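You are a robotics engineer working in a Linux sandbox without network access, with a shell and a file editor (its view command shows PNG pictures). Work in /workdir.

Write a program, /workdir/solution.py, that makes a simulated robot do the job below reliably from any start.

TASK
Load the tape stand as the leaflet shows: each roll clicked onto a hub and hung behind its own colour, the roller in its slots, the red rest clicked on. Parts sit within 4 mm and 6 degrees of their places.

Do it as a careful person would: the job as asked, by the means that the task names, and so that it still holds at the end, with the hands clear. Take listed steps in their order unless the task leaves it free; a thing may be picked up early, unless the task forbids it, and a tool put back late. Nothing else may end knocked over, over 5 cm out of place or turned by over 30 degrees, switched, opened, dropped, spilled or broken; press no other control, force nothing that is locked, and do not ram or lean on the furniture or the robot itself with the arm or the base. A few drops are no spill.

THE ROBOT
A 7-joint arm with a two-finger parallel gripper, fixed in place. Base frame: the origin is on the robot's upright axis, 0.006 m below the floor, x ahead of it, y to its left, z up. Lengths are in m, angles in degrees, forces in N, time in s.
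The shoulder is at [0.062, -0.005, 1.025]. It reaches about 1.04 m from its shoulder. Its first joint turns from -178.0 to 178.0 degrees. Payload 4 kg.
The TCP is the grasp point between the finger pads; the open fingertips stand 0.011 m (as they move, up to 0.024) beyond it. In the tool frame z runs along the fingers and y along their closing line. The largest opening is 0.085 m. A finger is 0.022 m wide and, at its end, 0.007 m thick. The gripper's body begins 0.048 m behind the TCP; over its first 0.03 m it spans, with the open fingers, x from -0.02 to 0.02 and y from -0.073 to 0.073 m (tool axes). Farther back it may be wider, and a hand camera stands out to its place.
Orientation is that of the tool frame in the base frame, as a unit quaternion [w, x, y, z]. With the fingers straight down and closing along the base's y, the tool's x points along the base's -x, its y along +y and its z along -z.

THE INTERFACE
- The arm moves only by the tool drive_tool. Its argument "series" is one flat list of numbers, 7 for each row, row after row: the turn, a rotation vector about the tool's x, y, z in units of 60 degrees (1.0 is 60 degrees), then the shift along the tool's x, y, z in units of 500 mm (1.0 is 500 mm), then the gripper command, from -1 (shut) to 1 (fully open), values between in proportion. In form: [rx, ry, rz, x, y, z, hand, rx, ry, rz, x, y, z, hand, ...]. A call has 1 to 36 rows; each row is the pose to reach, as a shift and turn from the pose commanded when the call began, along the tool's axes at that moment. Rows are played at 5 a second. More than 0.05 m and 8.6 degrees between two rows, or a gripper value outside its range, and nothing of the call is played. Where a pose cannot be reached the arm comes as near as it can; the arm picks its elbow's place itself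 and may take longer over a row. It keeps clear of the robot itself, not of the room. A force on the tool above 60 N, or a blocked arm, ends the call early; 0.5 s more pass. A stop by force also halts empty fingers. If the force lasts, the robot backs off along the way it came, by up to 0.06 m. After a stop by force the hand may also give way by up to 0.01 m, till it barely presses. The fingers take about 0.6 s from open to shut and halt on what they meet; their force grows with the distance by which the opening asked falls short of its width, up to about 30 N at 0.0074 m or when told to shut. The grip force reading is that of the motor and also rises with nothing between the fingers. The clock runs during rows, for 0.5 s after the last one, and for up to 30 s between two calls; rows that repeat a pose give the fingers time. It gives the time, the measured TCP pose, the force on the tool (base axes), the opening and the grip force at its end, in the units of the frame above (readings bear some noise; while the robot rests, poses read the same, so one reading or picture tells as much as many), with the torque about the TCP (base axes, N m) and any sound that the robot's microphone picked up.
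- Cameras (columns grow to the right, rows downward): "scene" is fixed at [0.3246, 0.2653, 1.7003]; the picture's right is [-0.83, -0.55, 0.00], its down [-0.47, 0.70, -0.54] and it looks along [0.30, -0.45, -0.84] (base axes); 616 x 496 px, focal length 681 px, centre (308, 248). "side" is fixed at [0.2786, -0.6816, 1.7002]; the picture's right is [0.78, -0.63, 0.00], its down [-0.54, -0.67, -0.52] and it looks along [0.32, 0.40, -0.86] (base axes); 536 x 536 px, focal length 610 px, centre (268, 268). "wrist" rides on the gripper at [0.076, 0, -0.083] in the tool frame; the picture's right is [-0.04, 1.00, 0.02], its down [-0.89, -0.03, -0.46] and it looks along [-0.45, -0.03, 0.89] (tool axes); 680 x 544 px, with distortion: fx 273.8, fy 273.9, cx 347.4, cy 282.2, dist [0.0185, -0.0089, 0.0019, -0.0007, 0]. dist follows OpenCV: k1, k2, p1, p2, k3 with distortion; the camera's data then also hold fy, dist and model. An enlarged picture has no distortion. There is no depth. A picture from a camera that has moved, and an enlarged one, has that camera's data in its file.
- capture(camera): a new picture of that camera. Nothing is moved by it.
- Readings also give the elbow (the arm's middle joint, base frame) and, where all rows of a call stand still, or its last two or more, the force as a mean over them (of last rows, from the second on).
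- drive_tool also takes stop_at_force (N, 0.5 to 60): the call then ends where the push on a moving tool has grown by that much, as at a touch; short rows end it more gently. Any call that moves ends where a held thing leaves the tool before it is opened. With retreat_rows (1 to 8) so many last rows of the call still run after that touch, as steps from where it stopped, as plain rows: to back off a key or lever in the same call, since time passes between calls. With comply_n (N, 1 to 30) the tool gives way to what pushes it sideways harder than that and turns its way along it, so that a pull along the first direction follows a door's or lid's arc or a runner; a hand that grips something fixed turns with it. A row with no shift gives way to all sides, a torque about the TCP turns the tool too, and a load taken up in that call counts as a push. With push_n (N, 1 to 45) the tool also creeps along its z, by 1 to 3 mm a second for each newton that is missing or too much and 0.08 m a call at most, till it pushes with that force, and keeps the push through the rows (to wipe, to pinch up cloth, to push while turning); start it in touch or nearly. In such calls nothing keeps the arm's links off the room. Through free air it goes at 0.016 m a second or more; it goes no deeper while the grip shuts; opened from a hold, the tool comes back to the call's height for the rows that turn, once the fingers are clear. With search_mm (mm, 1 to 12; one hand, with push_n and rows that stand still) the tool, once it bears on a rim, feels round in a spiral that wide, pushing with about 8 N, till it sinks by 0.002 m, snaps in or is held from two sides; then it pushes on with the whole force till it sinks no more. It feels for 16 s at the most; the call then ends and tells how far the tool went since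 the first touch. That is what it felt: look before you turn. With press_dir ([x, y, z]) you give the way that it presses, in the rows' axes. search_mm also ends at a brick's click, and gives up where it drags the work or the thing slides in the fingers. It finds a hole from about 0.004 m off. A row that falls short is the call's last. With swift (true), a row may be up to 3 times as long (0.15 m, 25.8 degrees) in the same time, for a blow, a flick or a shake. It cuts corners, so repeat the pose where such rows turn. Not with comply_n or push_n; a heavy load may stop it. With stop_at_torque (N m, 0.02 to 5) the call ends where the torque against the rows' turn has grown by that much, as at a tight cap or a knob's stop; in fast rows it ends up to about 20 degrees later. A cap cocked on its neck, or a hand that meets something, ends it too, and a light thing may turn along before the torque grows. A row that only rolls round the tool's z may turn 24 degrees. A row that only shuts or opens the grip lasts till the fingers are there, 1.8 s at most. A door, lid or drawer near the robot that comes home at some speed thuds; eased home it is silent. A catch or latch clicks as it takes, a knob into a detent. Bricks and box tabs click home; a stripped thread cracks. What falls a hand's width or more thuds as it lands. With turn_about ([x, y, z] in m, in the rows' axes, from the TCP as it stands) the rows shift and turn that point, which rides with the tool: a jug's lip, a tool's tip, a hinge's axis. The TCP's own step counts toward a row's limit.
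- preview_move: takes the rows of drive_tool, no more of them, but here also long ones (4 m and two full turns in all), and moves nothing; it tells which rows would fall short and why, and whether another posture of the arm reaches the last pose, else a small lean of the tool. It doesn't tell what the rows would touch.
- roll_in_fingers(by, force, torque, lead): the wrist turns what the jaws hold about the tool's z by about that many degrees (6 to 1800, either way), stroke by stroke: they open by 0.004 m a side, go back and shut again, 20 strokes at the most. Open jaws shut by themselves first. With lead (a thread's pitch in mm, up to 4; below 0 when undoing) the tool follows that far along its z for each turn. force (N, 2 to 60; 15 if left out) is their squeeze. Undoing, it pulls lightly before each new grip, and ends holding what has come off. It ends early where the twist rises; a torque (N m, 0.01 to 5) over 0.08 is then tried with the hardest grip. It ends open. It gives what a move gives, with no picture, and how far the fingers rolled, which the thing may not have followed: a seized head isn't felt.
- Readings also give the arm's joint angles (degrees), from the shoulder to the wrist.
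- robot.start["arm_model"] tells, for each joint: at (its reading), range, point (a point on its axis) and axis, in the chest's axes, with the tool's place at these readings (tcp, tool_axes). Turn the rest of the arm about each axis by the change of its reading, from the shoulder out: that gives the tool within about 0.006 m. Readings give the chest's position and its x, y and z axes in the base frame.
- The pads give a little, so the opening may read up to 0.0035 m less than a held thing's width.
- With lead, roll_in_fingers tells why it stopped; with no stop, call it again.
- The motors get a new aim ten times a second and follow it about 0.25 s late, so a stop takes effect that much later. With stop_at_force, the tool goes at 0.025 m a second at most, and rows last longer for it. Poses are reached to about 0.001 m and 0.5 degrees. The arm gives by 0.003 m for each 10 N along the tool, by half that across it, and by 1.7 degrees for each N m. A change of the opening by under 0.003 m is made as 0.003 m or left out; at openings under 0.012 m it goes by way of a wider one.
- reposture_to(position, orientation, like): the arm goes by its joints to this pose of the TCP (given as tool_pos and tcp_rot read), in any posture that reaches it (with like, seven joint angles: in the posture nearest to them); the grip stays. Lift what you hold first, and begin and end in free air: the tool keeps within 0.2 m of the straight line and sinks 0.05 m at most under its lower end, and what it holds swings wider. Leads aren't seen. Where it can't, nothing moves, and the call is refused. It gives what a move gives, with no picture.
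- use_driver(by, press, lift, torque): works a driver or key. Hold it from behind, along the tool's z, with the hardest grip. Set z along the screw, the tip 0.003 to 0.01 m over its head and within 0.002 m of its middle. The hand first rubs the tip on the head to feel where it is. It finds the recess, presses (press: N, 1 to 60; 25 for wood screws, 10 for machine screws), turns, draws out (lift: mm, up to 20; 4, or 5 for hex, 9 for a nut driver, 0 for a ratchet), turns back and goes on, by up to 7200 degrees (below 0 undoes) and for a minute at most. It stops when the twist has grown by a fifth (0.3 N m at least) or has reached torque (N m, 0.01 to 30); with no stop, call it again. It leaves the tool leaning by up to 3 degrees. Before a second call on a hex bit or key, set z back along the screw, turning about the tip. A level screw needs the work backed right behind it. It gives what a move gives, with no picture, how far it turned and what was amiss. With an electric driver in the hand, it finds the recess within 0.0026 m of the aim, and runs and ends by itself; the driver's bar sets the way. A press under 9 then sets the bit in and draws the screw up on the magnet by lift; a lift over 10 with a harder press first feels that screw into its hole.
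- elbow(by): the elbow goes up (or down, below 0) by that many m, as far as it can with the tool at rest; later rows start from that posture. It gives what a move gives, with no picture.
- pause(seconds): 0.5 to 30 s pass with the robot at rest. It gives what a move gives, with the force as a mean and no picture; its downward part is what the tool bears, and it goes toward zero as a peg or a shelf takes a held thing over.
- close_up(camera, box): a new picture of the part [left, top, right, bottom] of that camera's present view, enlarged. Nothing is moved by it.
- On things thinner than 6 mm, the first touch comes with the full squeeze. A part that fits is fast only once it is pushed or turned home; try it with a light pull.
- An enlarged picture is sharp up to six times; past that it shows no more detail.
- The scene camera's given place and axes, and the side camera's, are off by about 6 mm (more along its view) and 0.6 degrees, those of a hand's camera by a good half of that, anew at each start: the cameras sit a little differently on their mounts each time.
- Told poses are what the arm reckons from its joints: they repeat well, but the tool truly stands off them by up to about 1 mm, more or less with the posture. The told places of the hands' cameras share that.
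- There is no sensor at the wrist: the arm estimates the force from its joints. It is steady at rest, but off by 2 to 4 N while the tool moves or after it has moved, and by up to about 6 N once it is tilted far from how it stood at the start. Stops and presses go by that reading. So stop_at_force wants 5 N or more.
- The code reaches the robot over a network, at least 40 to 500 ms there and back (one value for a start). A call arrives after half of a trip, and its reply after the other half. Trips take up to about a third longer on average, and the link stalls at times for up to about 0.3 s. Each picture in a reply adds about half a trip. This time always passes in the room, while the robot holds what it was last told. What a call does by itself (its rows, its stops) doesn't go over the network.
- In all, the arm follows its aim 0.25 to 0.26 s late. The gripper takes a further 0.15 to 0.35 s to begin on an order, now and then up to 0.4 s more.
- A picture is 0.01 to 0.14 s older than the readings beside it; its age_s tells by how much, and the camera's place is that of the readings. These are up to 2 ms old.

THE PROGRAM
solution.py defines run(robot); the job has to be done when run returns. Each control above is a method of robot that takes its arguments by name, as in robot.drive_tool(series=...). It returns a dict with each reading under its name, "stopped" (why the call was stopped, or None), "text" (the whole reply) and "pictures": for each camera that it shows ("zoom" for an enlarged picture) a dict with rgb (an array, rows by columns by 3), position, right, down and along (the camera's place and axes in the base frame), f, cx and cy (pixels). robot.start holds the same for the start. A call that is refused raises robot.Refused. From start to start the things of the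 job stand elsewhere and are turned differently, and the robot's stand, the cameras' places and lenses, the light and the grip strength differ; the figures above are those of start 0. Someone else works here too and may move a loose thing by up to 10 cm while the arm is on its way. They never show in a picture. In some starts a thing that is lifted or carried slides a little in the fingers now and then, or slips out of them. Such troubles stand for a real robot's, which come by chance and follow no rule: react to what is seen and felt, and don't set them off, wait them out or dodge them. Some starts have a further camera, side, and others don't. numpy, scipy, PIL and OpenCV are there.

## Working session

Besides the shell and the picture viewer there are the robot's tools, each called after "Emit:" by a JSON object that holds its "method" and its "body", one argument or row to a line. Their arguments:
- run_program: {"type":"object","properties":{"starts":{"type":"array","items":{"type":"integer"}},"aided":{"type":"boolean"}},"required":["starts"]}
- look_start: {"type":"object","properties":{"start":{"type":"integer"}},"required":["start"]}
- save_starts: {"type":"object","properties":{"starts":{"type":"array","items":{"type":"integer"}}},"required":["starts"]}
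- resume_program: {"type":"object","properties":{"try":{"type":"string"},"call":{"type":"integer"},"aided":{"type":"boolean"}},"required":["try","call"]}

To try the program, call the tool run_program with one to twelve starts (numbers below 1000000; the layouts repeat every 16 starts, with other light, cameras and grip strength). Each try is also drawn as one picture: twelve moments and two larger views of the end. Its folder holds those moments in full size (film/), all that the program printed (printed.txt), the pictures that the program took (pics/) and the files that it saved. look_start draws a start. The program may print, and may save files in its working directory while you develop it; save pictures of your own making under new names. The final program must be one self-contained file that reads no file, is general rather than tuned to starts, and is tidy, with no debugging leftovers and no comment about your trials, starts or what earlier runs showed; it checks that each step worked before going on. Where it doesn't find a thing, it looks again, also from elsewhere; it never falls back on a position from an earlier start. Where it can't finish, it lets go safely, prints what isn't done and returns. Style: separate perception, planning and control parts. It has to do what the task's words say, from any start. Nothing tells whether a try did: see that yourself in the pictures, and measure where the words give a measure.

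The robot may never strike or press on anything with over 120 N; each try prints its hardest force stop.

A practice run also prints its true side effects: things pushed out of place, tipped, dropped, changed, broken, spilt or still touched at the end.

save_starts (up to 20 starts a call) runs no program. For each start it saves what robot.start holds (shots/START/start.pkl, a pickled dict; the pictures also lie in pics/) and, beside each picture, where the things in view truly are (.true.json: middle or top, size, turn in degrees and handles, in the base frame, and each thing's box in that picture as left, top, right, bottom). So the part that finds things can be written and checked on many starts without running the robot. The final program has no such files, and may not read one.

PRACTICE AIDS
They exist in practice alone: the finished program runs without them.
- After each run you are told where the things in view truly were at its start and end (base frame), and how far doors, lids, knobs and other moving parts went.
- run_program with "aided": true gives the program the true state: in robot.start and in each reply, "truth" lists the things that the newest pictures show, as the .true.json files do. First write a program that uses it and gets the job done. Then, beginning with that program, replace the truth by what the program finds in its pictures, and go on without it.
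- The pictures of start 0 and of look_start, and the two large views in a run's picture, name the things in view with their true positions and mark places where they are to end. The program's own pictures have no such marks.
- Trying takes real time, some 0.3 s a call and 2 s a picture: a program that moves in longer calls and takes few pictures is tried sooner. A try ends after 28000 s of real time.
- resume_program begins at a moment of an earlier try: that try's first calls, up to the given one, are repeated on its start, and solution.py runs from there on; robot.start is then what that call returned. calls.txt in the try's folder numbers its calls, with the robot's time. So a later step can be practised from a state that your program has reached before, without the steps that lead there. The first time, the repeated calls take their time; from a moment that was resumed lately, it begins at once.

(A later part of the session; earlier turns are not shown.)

```bash
cd /workdir && ls && ls src dev && wc -l src/*.py && cat dev/build.sh && cat src/g_job.py
```

```text
dev
pics
runs
shots
solution.py
src
start0
dev:
P1.pkl
build.sh
chaos.py
common.py
dimfit.py
dimfit2.py
dimfit3.py
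dimfit4.py
e1.py
e2.py
e3.py
e4.py
ed.py
hooks.py
lib.py
mock.py
mont.py
reach.py
reg.py
replay.py
sum.sh
t1.py
t2.py
t3.py
t4.py
t5.py
t6.py
t7.py
t8.py
t9.py

src:
a_geometry.py
b_shape.py
c_kit.py
d_perception.py
e_planning.py
f_control.py
g_job.py
  113 src/a_geometry.py
  133 src/b_shape.py
  263 src/c_kit.py
  543 src/d_perception.py
  351 src/e_planning.py
  141 src/f_control.py
  366 src/g_job.py
 1910 total
#!/bin/bash
# build.sh [final] [extra files]
cd /workdir
cat src/[a-z]_*.py > solution.py
if [ "$1" != final ]; then cat dev/hooks.py "$@" >> solution.py; fi
python -c "import ast;ast.parse(open('solution.py').read())" && wc -l solution.py


# ======================================================================================
# The job
# ======================================================================================

class Job:
    ATTEMPTS = 12
    SMALLEST_SCALE = 0.85 * MM

    # The distance, twist and slant of the views in which the stand is measured.
    STAND_VIEWS = [(0.25, 0, 15), (0.22, 75, 30), (0.18, 0, 0), (0.22, -75, 30)]

    # Spots over which to look for parts, in the stand's frame, and the twists and slants.
    SPOTS = [(10, 270), (0, -310), (0, 0), (-220, 230), (-220, -230), (0, 480), (0, -480)]
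    SEARCH_ANGLES = [(0, 0), (70, 25), (-70, 25)]

    def __init__(self, robot):
        self.robot = robot
        self.arm = Arm(robot)
        self.camera = Camera(robot, self.arm)
        self.scene = None
        self.angles = deque(self.SEARCH_ANGLES)

    # ---- Getting about ----

    def travel(self, goal):
        arm = self.arm
        distance, degrees = arm.tool.gap(goal)
        if distance > 0.012 or degrees > 6:
            route = plan_route(self.scene, arm.tool, goal, arm.load)
            if route is None:
                raise Setback("there is no clear way for the hand")
            above = tool_for(route[0])
            if length(above.p - arm.tool.p) > 0.003 and not arm.line(above):
                raise Setback("the hand is caught")
            for joints in route[1:]:
                arm.swing_to(joints)
        if not arm.line(goal, rest=2) or length(goal.p - arm.tool.p) > 0.01:
            raise Setback("the hand did not get to its place")

    def view(self, point, distance, twist=0, slant=0):
        tool = plan_view(self.scene, self.camera.bracket, point, distance, twist, slant)
        if tool:
            self.travel(tool)
            self.arm.open_to(FULL_OPENING)
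        return tool is not None

    # ---- Looking ----

    def sight_stand(self):
        for yaw, tilt in itertools.product((0, -30, 30), (30, 45, 12)):
            lookout = Pose(turn(Y, -tilt) @ DOWN, (0.42, 0, 1.14)).turned(turn(Z, yaw), SHOULDER)
            self.arm.swing_to(joints_for(lookout.matrix())[0])
            self.arm.line(lookout, rest=2)
            wide = self.camera.take()
            for patch in green_patches(wide)[:4]:
                guess = stand_guesses(wide, patch, self.SMALLEST_SCALE)[0]
                picture = self.camera.take(guess.corners(), 0.04)
                stand = find_stand(picture, self.SMALLEST_SCALE)
                if stand:
                    return picture, fit(stand, picture, CLOSE).thing
        raise Setback("the stand is not in sight")

    def measure_stand(self):
        """Find the stand's pose and size, and the camera's error, from several sides."""
        sightings = [self.sight_stand()]
        self.scene = Scene(sightings[0][1], read_label(*sightings[0]))
        for distance, twist, slant in self.STAND_VIEWS:
            stand = self.scene.stand
            if not self.view(stand.out((0, 0, 30)), distance, twist, slant):
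                continue
            picture = self.camera.take(stand.corners(), 0.06 if len(sightings) == 1 else 0.01)
            seen = find_stand(picture, stand.scale) or stand
            seen, support = fit(seen, picture, CLOSE)
            if support > CONVINCING:
                sightings.append((picture, seen))
                stand, self.camera.correction, disagreement = calibrate(sightings)
                self.scene = Scene(stand, read_label(picture, seen) or self.scene.bay_colours)
        if len(sightings) < 4 or disagreement > 3 or not self.scene.bay_colours:
            raise Setback("the views of the stand do not agree")

    def survey(self, sought):
        """Note the parts in view whose places are not known, and forget those that have
        gone. A sought part that has been handled before may lie on top of other things."""
        scene, wide = self.scene, self.camera.take()
        overview = Overview(wide, scene)

        def in_view(part):
            return wide.shows(part.cloud(), scene.things(part)).mean() > 0.5

        for part in scene.loose:
            if in_view(part) and fit(part, wide, UPRIGHT, scene.things(part)).support < 0.4:
                scene.forget(part)
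        for name in (*TAPE_COLOURS, "hub", *BARS):
            if scene.missing(name) <= 0:
                continue
            hints = scene.hints.get(name, []) if name == sought else []
            sightings = overview.find(*scene.sort_of(name), bool(hints))
            tries = scene.missing(name) + (3 if name == sought else 0)
            for guesses in sightings[:tries] + [[hint] for hint in hints if in_view(hint)]:
                if scene.missing(name) > 0:
                    part = identify(guesses, self.camera.take(guesses[0].corners(), 0.02), scene)
                    if part:
                        scene.note(part)

    def find(self, name):
        """The loose parts of a name. Looks over the bench if none is known."""
        scene = self.scene
        spots = [scene.stand.out((x, y, 0)) for x, y in self.SPOTS]
        last = np.r_[scene.last_seen.get(name, spots[name in BARS])[:2], spots[0][2]]
        spots = [last] + sorted((spot for spot in spots if length(spot - last) > 0.05),
                                key=lambda spot: length(spot - last))
        views = [(last, 0.28, *how) for how in self.angles]
        views += [(spot, 0.3, *how) for how in self.angles for spot in spots[1:]]
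        while not scene.named(name):
            if not views:
                raise Setback(f"the {name} is not in sight")
            if self.view(*views.pop(0)):
                self.survey(name)
        return scene.named(name)

    def look_at_load(self):
        """Measure how the load sits in the fingers. Tells whether it was seen."""
        arm, expected = self.arm, self.arm.held()
        picture = self.camera.take(expected.corners(), 0.02)
        seen = find_load(expected, arm.tool, picture, self.scene.things())
        if seen:
            arm.load = seen.at(arm.tool.inverse() @ seen.pose)
        return seen is not None

    def look_at_seat(self, seat):
        """The seat as it is seen from here, which cancels the arm's own errors."""
        scene, anchor = self.scene, seat.anchor
        others = [thing for thing in scene.things(anchor) if thing is not anchor]
        seen = best_fit([anchor], self.camera.take(anchor.corners()), (UPRIGHT,),
                        others + [self.arm.held()])
        if seen.support < CONFIRMING:
            scene.forget(anchor)
            raise Setback("the seat is not where it was")
        return seat._replace(anchor=seen.thing)

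    def is_in_place(self, part):
        """Whether a picture shows a part at its pose."""
        others = [thing for thing in self.scene.things(part) if thing.name != part.name]
        seen = best_fit([part], self.camera.take(part.corners()), (UPRIGHT, CLOSE), others,
                        doubt=lambda seen: seen.pose.p[2] < part.pose.p[2] - 0.0035)
        return seen.support > CONFIRMING and is_near(seen.thing, part, 0.0038, 5)

    # ---- Handling ----

    def pick(self, part, targets):
        """Take a part so that it can go to one of some poses. Tells whether there was a way."""
        arm, scene, pivot = self.arm, self.scene, part.pose.p
        for _ in range(6):
            grip = plan_grip(scene, part, targets)
            if grip is None:
                return False
            self.travel(grip.tool.shifted(-APPROACH * grip.tool.z))
            arm.open_to(max(grip.opening, 0.05))
            scene.forget(part)
            planned = part
            part = identify(swivelled(part, pivot), self.camera.take(part.corners(), 0.02), scene)
            if part is None:
                raise Setback(f"the {planned.name} is not where it was")
            if not is_near(part, planned, 0.005, 4):
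                continue
            tool = motion(planned, part) @ grip.tool
            scene.hints[part.name] = [part, part.at(targets[0])]
            arm.open_to(grip.opening)
            arm.align(tool.shifted(-0.035 * tool.z))
            if arm.feel(tool, 0.005) < 0.003:
                arm.open_to(0)
            if not grip.skew and -0.0045 < arm.opening - grip.hold.width < 0.003:
                arm.load = part.at(grip.hold.hand.inverse())
                arm.line(tool.shifted(LIFT * Z), 0.005)
                return True
            self.release(grip)
            if not grip.skew:
                break
            part, pivot = part.at(tool @ grip.hold.hand.inverse()), tool.out(PADS)
        raise Setback(f"the fingers did not get hold of the {part.name}")

    def hover(self, targets, aside=0.0, near=None):
        """Bring the load over one of some poses, and see how it sits in the fingers there.
        Gives the stance that would put it there, and whether the load was seen."""
        arm, seen = self.arm, False
        for look in range(4):
            stance = plan_placing(self.scene, arm.load, arm.opening, targets, near)
            if stance is None or look and near.gap(stance.tool)[1] < 5:
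                break
            near = stance.tool
            self.travel(near.shifted(HOVER * Z - aside * unit(level(near.x))))
            seen = self.look_at_load()
        return stance, seen

    def insert(self, seat):
        """Lower the load into its seat. Gives the stance and the force before the touch."""
        arm, tool, clicks = self.arm, None, self.arm.clicks
        for _ in range(5):
            if not all(self.hover([seat.pose], 0 if seat.anchor.shape is STAND else 0.03, tool)):
                break
            goal = self.look_at_seat(seat).pose
            stance = plan_placing(self.scene, arm.load, arm.opening, [goal], arm.tool)
            if stance is None:
                break
            tool = stance.tool
            arm.line(tool.shifted(HOVER * Z))
            entry = tool.shifted((seat.entry * seat.anchor.scale + 0.004) * Z)
            if arm.feel(entry, 0.005) < 0.003:
                arm.align(entry)
                unloaded = arm.force
                arm.feel(tool, 0.002)
                if arm.clicks > clicks or (self.look_at_load()
                                           and is_near(arm.held(), arm.load.at(goal), 0.0035, 4)):
                    return stance, unloaded
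            arm.line(tool.shifted(HOVER * Z), 0.008)
        raise Setback(f"the {arm.load.name} does not go into its seat as it is held")

    def release(self, stance):
        self.arm.open_to(stance.opening)
        self.arm.back_off()

    def set_down(self, places=None):
        """Lay the load on a free part of the board, by touch."""
        arm, scene = self.arm, self.scene
        places = places or free_places(scene, arm.held())
        stance, seen = self.hover(places)
        if stance is None:
            stance, seen = plan_letting_go(arm.load, arm.opening, places[0].p), False
        self.travel(stance.tool.shifted(HOVER * Z))
        arm.feel(stance.tool.shifted(0 if seen else -0.01 * Z))
        scene.last_seen[arm.load.name] = arm.held().pose.p
        self.release(stance)

    def fetch(self, part, seat):
        """Carry a part into its seat; one that lies awkwardly is first laid out afresh."""
        scene = self.scene
        scene.fallen.discard(part.name)
        if self.pick(part, [seat.pose]):
            return self.insert(seat)
        handy = handy_places(scene, part, seat.pose) if part.kind == "spool" else []
        for places in (handy, free_places(scene, part)):
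            if places and self.pick(part, places):
                self.set_down(places)
                break
        else:
            self.angles.rotate()
        scene.forget(part)
        raise Setback(f"the {part.name} could not go to its seat as it lay")

    def click_on(self, part, seat):
        """Put a part on its seat, unless it lies there, and press it till it clicks."""
        arm, clicks, seated = self.arm, self.arm.clicks, part.at(seat.pose)
        try:
            if part.name in self.scene.fallen or not is_near(part, seated, 0.005, 6):
                stance, unloaded = self.fetch(part, seat)
                if arm.clicks == clicks and length(level(arm.tool.out(PADS) - seat.pose.p)) < 0.03:
                    arm.press(unloaded, 32, 0.005)
                self.release(stance)
            if arm.clicks == clicks:
                self.tamp(seated)
        finally:
            self.scene.forget(part)
            if arm.clicks > clicks:
                self.scene.clicked.add(part.name)
        if arm.clicks == clicks:
            raise Setback(f"the {part.name} did not click")

    def tamp(self, part):
        """Press a part home with the fingertips."""
        arm = self.arm
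        self.scene.note(part)
        stance = plan_tamping(self.scene, part)
        if stance:
            self.travel(stance.tool.shifted(LIFT * Z))
            arm.open_to(stance.opening)
            unloaded, clicks = arm.force, arm.clicks
            arm.feel(stance.tool, 0.002)
            if arm.clicks == clicks:
                arm.press(unloaded, 48, 0.009)
            arm.back_off()

    # ---- The steps ----

    def ready_hub(self, roll):
        """A bare hub that stands in a socket; stray hubs are put into sockets first."""
        scene = self.scene
        hubs = self.find("hub")
        seated = [hub for hub in hubs if scene.socket_under(hub) and angle(hub.pose.z, Z) < 8]
        for hub in (hub for hub in hubs if hub not in seated):
            room = Room(scene, hub)
            seat = max((seat_in_socket(socket) for socket in scene.sockets[::-1]),
                       key=lambda seat: room.around(hub.at(seat.pose.shifted(0.02 * Z))))
            self.release(self.fetch(hub, seat)[0])
            if not self.is_in_place(hub.at(seat.pose)):
                raise Setback("the hub does not stand in its socket")
            seated.append(hub.at(seat.pose))
            scene.note(seated[-1])
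        hub = max(seated, key=lambda hub: (length(hub.pose.p - roll.pose.p) < 0.01, hub.pose.p[1]))
        return hub.at(seat_in_socket(scene.socket_under(hub)).pose)

    def mount_roll(self, colour):
        hub = self.ready_hub(self.find(colour)[0])
        self.click_on(self.find(colour)[0], seat_on_hub(hub))
        self.scene.forget(hub)
        self.scene.note(self.scene.part("spool", colour, hub.pose))

    def fit_part(self, name):
        """Put one part in its place on the stand."""
        scene, seat = self.scene, seat_on_stand(self.scene, name)
        if name in TAPE_COLOURS and name not in scene.clicked:
            self.mount_roll(name)
        part = self.find(name)[0]
        seated = part.at(seat.pose)
        there = is_near(part, seated, 0.004, 5)
        if name == "rest":
            if name not in scene.clicked or not there:
                self.click_on(part, seat)
        elif name in scene.fallen or not there:
            self.release(self.fetch(part, seat)[0])
        scene.forget(part)
        scene.last_seen[name] = seat.pose.p
        if not self.is_in_place(seated):
            raise Setback(f"the {name} does not sit in its place")
        scene.placed[name] = seated

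    def inspect(self):
        """Look at the loaded stand from above, and strike off what is out of place."""
        scene = self.scene
        self.view(scene.stand.out((0, 0, 45)), 0.25, slant=10)
        for name, part in list(scene.placed.items()):
            if not self.is_in_place(part):
                del scene.placed[name]

    def persist(self, step, *arguments):
        """Try a step till it works. Tells whether it did."""
        for _ in range(self.ATTEMPTS):
            try:
                if self.arm.load:
                    self.set_down()
                step(*arguments)
                return True
            except (Setback, self.robot.Refused) as setback:
                print(f"Trying again: {setback}.")
                if isinstance(setback, Dropped):
                    self.scene.fallen.add(setback.part.name)
                    self.scene.last_seen[setback.part.name] = setback.part.pose.p
        return False

    def do(self):
        if not self.persist(self.measure_stand):
            print("Not done: the stand was not found, so nothing is loaded.")
            return
        names, placed = [*self.scene.bay_colours, *BARS], self.scene.placed
        for _ in range(3):
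            finished = all(name in placed or self.persist(self.fit_part, name) for name in names)
            self.persist(self.inspect)
            if not finished or len(placed) == len(names):
                break
        missing = [name for name in names if name not in placed]
        print(f"Not done: {', '.join(missing)}." if missing else "The tape stand is loaded.")


def run(robot):
    Job(robot).do()
```

```bash
cd /workdir && cat src/e_planning.py
```

```text
# ======================================================================================
# Planning
# ======================================================================================

# ---- The arm's reach, with the elbow upright ----

SHOULDER = np.array([0.06, 0, 1.025])
UPPER_ARM, FOREARM, WRIST_TO_TCP = 0.4208, 0.3143, 0.3096

# For some joints: the lowest angle used, the comfortable range, and the highest angle used.
JOINT_RANGES = {3: (16, 42, 120, 140), 4: (-160, -120, 120, 160),
                5: (12, 30, 98, 113), 6: (-163, -125, 125, 163)}


def joints_for(tools):
    """The joint angles for each of some tool poses, given as matrices."""
    tools = np.reshape(tools, (-1, 4, 4))
    wrist = tools[:, :3, 3] - WRIST_TO_TCP * tools[:, :3, 2] - SHOULDER
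    span = np.linalg.norm(wrist, axis=1)
    bend = np.arccos(np.clip((span ** 2 - UPPER_ARM ** 2 - FOREARM ** 2)
                             / (2 * UPPER_ARM * FOREARM), -1, 1))
    pan = np.arctan2(wrist[:, 1], wrist[:, 0])
    pitch = np.arccos(wrist[:, 2] / span) - np.arctan2(FOREARM * np.sin(bend),
                                                       UPPER_ARM + FOREARM * np.cos(bend))
    forearm = Rotation.from_euler("ZY", np.c_[pan, pitch + bend])
    W = forearm.inv().as_matrix() @ tools[:, :3, :3] @ turn(Z, 180)
    return np.degrees(np.c_[pan, pitch, 0 * pan, bend, -np.arctan2(W[:, 1, 2], W[:, 0, 2]),
                            np.arccos(np.clip(W[:, 2, 2], -1, 1)),
                            -np.arctan2(W[:, 2, 1], -W[:, 2, 0])])


def tool_for(q):
    upper = turn(Z, q[0]) @ turn(Y, q[1])
    lower = upper @ turn(Z, -q[2]) @ turn(Y, q[3])
    R = lower @ turn(Z, -q[4]) @ turn(Y, q[5]) @ turn(Z, 180 - q[6])
    return Pose(R, SHOULDER + (UPPER_ARM * upper + FOREARM * lower + WRIST_TO_TCP * R) @ Z)


def strain(tools, shift=0):
    """The cost of each tool pose: none in the joints' middle ranges, infinite out of reach."""
    tools = np.array(tools).reshape(-1, 4, 4)
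    tools[:, :3, 3] += shift
    q, cost = joints_for(tools), 0
    for joint, (lowest, low, high, highest) in JOINT_RANGES.items():
        excess = np.maximum((low - q[:, joint]) / (low - lowest),
                            (q[:, joint] - high) / (highest - high))
        cost = cost + np.where(excess < 1, np.maximum(excess, 0) ** 2, np.inf)
    return cost


# ---- Room for the hand ----

APPROACH, HOVER, LIFT = 0.055, 0.045, 0.03


class Room:
    """Tells how much room there is among the known things, leaving out one loose part."""

    def __init__(self, scene, but=None):
        self.scene = scene
        self.cloud = np.vstack([thing.cloud() for thing in scene.things(but)])

    def around(self, thing):
        corners = thing.corners()
        near = ((self.cloud > corners.min(0) - 0.03) & (self.cloud < corners.max(0) + 0.03)).all(1)
        return min(thing.distance(self.cloud[near]).min(initial=0.03),
                   self.scene.backdrop.distance(corners).min())

    def under(self, hand):
        """The hand's room over the ground, less a margin that grows away from the fingertips."""
        margin = 0.04 * MM * np.maximum(-hand.shape.corners()[:, 2], 0)
        return (self.scene.ground.distance(hand.corners()) - margin).min()

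    def crowding(self, tool, width, opening):
        """The cost of the hand's coming in along its fingers and closing on a width."""
        hands = [hand_at(tool, width)] + [hand_at(tool.shifted(-back * tool.z), opening)
                                          for back in (0, 0.015, 0.035, APPROACH)]
        if min(self.under(hand) for hand in hands[:2]) < 0.001:
            return np.inf
        gap = 0.008
        for hand in hands:
            gap = min(gap, self.around(hand))
            if gap < 0.001:
                return np.inf
        return ((0.008 - gap) / 0.005) ** 2


def raised(tool, load, height):
    """The pose lifted till the hand and its load are over a height, and drawn back
    toward the robot as far as its reach asks."""
    things = carried(tool, load)
    lift = max(0, height - min(thing.bottom() for thing in things))
    inward = unit(level(SHOULDER - tool.p + WRIST_TO_TCP * tool.z))
    shifts = lift * Z + np.outer(np.linspace(0, lift, 9), inward)
    costs = strain([tool.matrix()] * len(shifts), shifts) + np.linspace(0, 2, 9)
    return tool.shifted(shifts[costs.argmin()])


def carried(tool, load):
    """The hand at a pose, and the load that it holds there."""
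    return [hand_at(tool, 0.07)] + ([load.at(tool @ load.pose)] if load else [])


def plan_route(scene, start, goal, load):
    """Postures to pass by the joints, from above the start to above the goal."""
    room, board = Room(scene), scene.stand.pose.p[2]

    def is_clear(a, b):
        steps = 2 + int(abs(b - a).max() / 4 + abs(b - a)[:4].max() / 1.5)
        return all(thing.bottom() > board + 0.045 and room.around(thing) > 0.014
                   for q in np.linspace(a, b, steps) for thing in carried(tool_for(q), load))

    for height in board + np.array([0.06, 0.08, 0.1, 0.12, 0.15, 0.19, 0.24]):
        a, b = joints_for([raised(end, load, height).matrix() for end in (start, goal)])
        middle = tool_for((a + b) / 2)
        detours = [joints_for(raised(middle.shifted(-back * X), load, height).matrix())[0]
                   for back in (0, 0.06, 0.14)]
        for route in [[a, b]] + [[a, via, b] for via in detours]:
            if all(is_clear(*leg) for leg in zip(route, route[1:])):
                return route
    return None


def plan_view(scene, bracket, point, distance, twist=0, slant=0):
    """A tool pose from which the camera sees a point past the fingers. It is twisted and
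    slanted about as asked, and leans toward the robot as far as the reach calls for."""
    room, tools, costs = Room(scene), [], []
    outward = turn(Z, heading(point - SHOULDER))
    for lean, roll in itertools.product(range(-30, 66, 5), range(-120, 121, 15)):
        sight = outward @ turn(Y, -lean) @ turn(Z, roll) @ turn(Y, -slant)
        R = sight @ turn(Y, -10) @ DOWN
        tools.append(Pose(R, point + distance * sight @ Z - R @ bracket.p))
        costs.append((lean / 25) ** 2 + ((roll - twist) / 40) ** 2)
    costs = costs + strain([tool.matrix() for tool in tools])
    for i in np.argsort(costs)[:np.isfinite(costs).sum()]:
        hand = hand_at(tools[i], FULL_OPENING)
        if min(room.around(hand), room.under(hand)) > 0.018:
            return tools[i]
    return None


# ---- Grips ----

Hold = namedtuple("Hold", "hand width cost")  # hand: the tool's pose in the part's frame
Stance = namedtuple("Stance", "cost tool opening hold skew")


def hand_across(width, lean, lowest=None, along=0, short=0):
    """The tool closed along y on a width, leaning about y, its fingertips down to a level."""
    sine, cosine = abs(np.sin(np.radians(lean))), np.cos(np.radians(lean))
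    past = 0.007 + 0.004 * sine ** 2 - short
    height = 0 if lowest is None else lowest + past * cosine + 0.011 * sine
    R = turn(Y, -lean) @ DOWN
    return Pose(R, (along, 0, height) - (fingertip(width) - past) * R[:, 2])


def bar_holds(kind, scale):
    """A bar is held deep, and a little toward the camera, which then sees that end of it."""
    width = 2 * BAR_HALF_WIDTH * scale
    axes, depth = {"roller": (Pose(turn(Y, 90)), BAR_HALF_WIDTH * scale),
                   "rest": (Pose(turn(Z, 90)), REST_HALF_HEIGHT * scale)}[kind]
    for lean, along in itertools.product((-10, 0, 10, 20, 30, 40, 48, 54, 60),
                                         (-80, -60, -40, -20, 0, 20, 40, 65)):
        cost = ((along - 20) / 35) ** 2 + ((lean - 10) / 60) ** 2
        for over in (-0.0015, 0.0022, 0.005) if along + 2 * lean >= 20 else ():
            hand = hand_across(width, lean, over - depth, along * scale)
            yield Hold(axes @ hand, width, cost + 140 * (over + 0.0015))
    if kind == "rest":  # By its upper edge when it lies on its side, to tip it over.
        for lean, along in itertools.product((0, 15, 30, 45), (20, -20, -60)):
            hand = hand_across(2 * depth, lean, width / 2 - 0.006 - lean * 1e-4, along * scale)
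            yield Hold(Pose(turn(Y, 90)) @ axes @ hand, 2 * depth, 2 + (lean - along) / 20)


def round_holds(kind, scale):
    """Holds across a diameter; for awkward poses, also by a hub's flange or a roll's faces."""
    width = 2 * scale * (BARREL_RADIUS if kind == "hub" else ROLL_RADIUS)
    if kind == "spool":
        leans = (20, 50, 55, 60, 64, 66, 68, 70, 75, *range(80, 131, 10), 160)
        for lean, side, short in itertools.product(leans, (1, -1), (0, 0.004)):
            yield Hold(hand_across(width, side * lean, short=short), width,
                       200 * short + 0.4 * (side < 0))
    else:
        for lean in (-45, -30, -20, -10, 0, 10, 20, 30, 45, 60):
            yield Hold(hand_across(width, lean, 0.0025 - ROLL_HALF * scale), width,
                       (lean / 40) ** 2)
    if kind == "hub":
        width, flange = 2 * FLANGE_RADIUS * scale, Pose(p=(0, 0, -11 * scale))
        for lean in (75, 90, 105, 130):
            yield Hold(flange @ hand_across(width, lean, short=0.004), width, 2)
    else:
        width = 2 * ROLL_HALF * scale
        for side in (90, -90):
            hand = hand_across(width, 0, FLANGE_RADIUS * scale + 0.0015)
            yield Hold(Pose(turn(X, side)) @ hand, width, 6)


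@lru_cache(maxsize=None)
def symmetries(kind):
    """The turns that leave a kind of part as it is, as matrices."""
    step = {"roll": 15, "hub": 15, "spool": 5, "roller": 5, "rest": 180}[kind]
    flips = (0,) if kind in ("hub", "spool") else (0, 180)
    return np.array([Pose(turn(Y, flip) @ turn(Z, degrees)).matrix()
                     for flip in flips for degrees in range(0, 360, step)])


def stances(kind, poses, hold, rise, near=None, skews=(0,)):
    """The tool poses in reach that have a hold on a part at one of some poses, best first.
    With a skew, the jaws come down askew of a bar and turn it as they close."""
    ways = (np.array([pose.matrix() for pose in poses])[:, None] @ symmetries(kind)).reshape(-1, 4, 4)
    square, heights = ways @ hold.hand.matrix(), ways[:, 2, 3] - ways[:, 2, 3].min()
    square, heights = (a[square[:, 2, 2] < -0.3] for a in (square, heights))
    found = []
    for skew in skews if len(square) else ():
        tools = square.copy()
        tools[:, :3, :3] = turn(Z, skew) @ square[:, :3, :3]
        tools[:, :3, 3] += (square - tools)[:, :3, :3] @ PADS
        costs = np.max([strain(tools, shift) for shift in
                        (0, rise * Z, -APPROACH * tools[:, :3, 2])], axis=0)
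        costs += 2 * (1 + tools[:, 2, 2]) + 2 * tools[:, 2, 1] ** 2 + abs(skew) / 10
        costs += 0.1 * (1 - tools[:, 0, 0]) + heights / 0.004
        if near is not None:
            costs += 2 * np.linalg.norm(tools[:, :3, :3] - near.R, axis=(1, 2))
        slant = np.radians(abs(skew))
        across = hold.width / np.cos(slant) + 0.032 * np.tan(slant)
        for i in np.flatnonzero(np.isfinite(costs)):
            tool = Pose(tools[i, :3, :3], tools[i, :3, 3])
            found += [Stance(costs[i] + extra, tool, min(across + play, FULL_OPENING), hold, skew)
                      for play, extra in ((0.014, 0), (0.007, 0.7))]
    return sorted(found, key=lambda stance: stance.cost)


def roomiest(room, options, part=None):
    """The best of some stances once their crowding counts. A part to be picked up
    needs room to swing in line with the jaws."""
    best = Stance(np.inf, None, None, None, 0)
    for stance in options:
        if stance.cost >= best.cost:
            break
        cost = stance.cost + room.crowding(stance.tool, stance.hold.width, stance.opening)
        if cost < best.cost and (part is None or swings_freely(room, part, stance)):
            best = stance._replace(cost=cost)
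    return best


def swings_freely(room, part, stance):
    needed = min(0.002, room.around(part) - 0.001) if stance.skew else 0
    angles = np.linspace(0, stance.skew, 1 + abs(stance.skew) // 5)[1:]
    return all(room.around(swung) > needed
               for swung in swivelled(part, stance.tool.out(PADS), angles))


def plan_grip(scene, part, targets):
    """The stance in which to take a part so that it can be put at one of some poses."""
    room, options = Room(scene, part), []
    skews = (0, 15, -15, 30, -30, 45, -45, 57, -57) if part.kind in BARS else (0,)
    for hold in (bar_holds if part.kind in BARS else round_holds)(part.kind, part.scale):
        picks = stances(part.kind, [part.pose], hold, LIFT, skews=skews)
        places = stances(part.kind, targets, hold, HOVER) if picks else []
        if places:
            options.append((hold.cost + picks[0].cost + places[0].cost, hold, picks, places))
    best, lowest = None, np.inf
    for bound, hold, picks, places in sorted(options, key=lambda option: option[0]):
        if bound >= lowest:
            break
        pick = roomiest(room, picks, part)
        cost = hold.cost + pick.cost + (roomiest(room, places).cost if pick.tool else 0)
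        if cost < lowest:
            best, lowest = pick, cost
    return best


def plan_placing(scene, load, width, targets, near=None):
    """The stance that puts the held load at one of some poses."""
    hold = Hold(load.pose.inverse(), width, 0)
    best = roomiest(Room(scene), stances(load.kind, targets, hold, HOVER, near))
    return best if best.tool else None


def plan_letting_go(load, width, point):
    """An upright stance with the load's lowest point at a point, however it is held."""
    tool = Pose(turn(Z, heading(point)) @ DOWN, point)
    rise = point[2] - min(thing.bottom() for thing in carried(tool, load))
    return Stance(0, tool.shifted(rise * Z), min(width + 0.014, FULL_OPENING), None, 0)


def plan_tamping(scene, part):
    """The stance in which the fingertips rest on top of a part, to press it home."""
    opening, top, axes = {"roll": (34 * part.scale, ROLL_HALF, Pose()),
                          "rest": (0.0, REST_HALF_HEIGHT, Pose(turn(Z, 90)))}[part.kind]
    options = []
    for lean in (0, 8, -8, 16):
        hold = Hold(axes @ hand_across(opening, lean, top * part.scale), opening, abs(lean) / 8)
        options += [stance._replace(cost=stance.cost + hold.cost, opening=opening)
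                    for stance in stances(part.kind, [part.pose], hold, LIFT)]
    best = roomiest(Room(scene, part), sorted(options, key=lambda stance: stance.cost))
    return best if best.tool else None


# ---- Where parts go ----

class Seat(namedtuple("Seat", "anchor axes middle entry")):
    """A part's place on another thing, and the height over it at which they engage (mm)."""

    @property
    def pose(self):
        return Pose(self.anchor.pose.R @ self.axes, self.anchor.out(self.middle))


def seat_on_stand(scene, name):
    if name == "rest":
        return Seat(scene.stand, np.eye(3), (PIN_X, 0, POST_TOP + REST_HALF_HEIGHT), 8)
    if name == "roller":
        return Seat(scene.stand, turn(X, 90), (ROLLER_X, 0, ROLLER_Z), 14)
    y = BAY_PITCH * (1 - scene.bay_colours.index(name))
    return Seat(scene.stand, turn(X, 90), (BAY_X, y, BAY_Z), 28)


def seat_on_hub(hub):
    return Seat(hub, np.eye(3), (0, 0, 0), 20)


def seat_in_socket(socket):
    return Seat(socket, np.eye(3), (0, 0, SOCKET_TOP + FLANGE_BACK + 0.3), 12)


def free_places(scene, part, drops=(0, 0.003, 0.007)):
    """Poses in which to let a part go on the board, nearby and well clear of other things."""
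    room, places = Room(scene, part), []
    spots = [scene.stand.out((x, y, 0)) for x in range(-90, 91, 30)
             for y in range(-360, 361, 40) if abs(y) > 150]
    spots.sort(key=lambda spot: length(spot - part.pose.p) + 2 * length(spot - SHOULDER))
    for spot in spots:
        for (R, height), yaw in itertools.product(LAID_OUT[part.kind], range(0, 360, 45)):
            lying = part.at(Pose(scene.stand.pose.R @ turn(Z, yaw) @ R,
                                 spot + height * part.scale * Z))
            x, y, _ = scene.stand.into(lying.corners()).T
            on_board = BOARD_X[0] + 20 < x.min() and abs(y).max() < BOARD_Y[1] - 10
            if on_board and room.around(lying) > 0.022:
                places += [lying.pose.shifted(drop * Z) for drop in drops]
        if len(places) >= 100 * len(LAID_OUT[part.kind]):
            break
    return places


def handy_places(scene, spool, goal):
    """Free places where a spool lies tilted such that it can go to a goal with one grip."""
    lying = (pose for pose in free_places(scene, spool, drops=(0,)) if abs(pose.z[2]) > 0.8)
    handy = (pose for pose in lying if plan_grip(scene, spool.at(pose), [goal]))
    return list(itertools.islice(handy, 12))
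```

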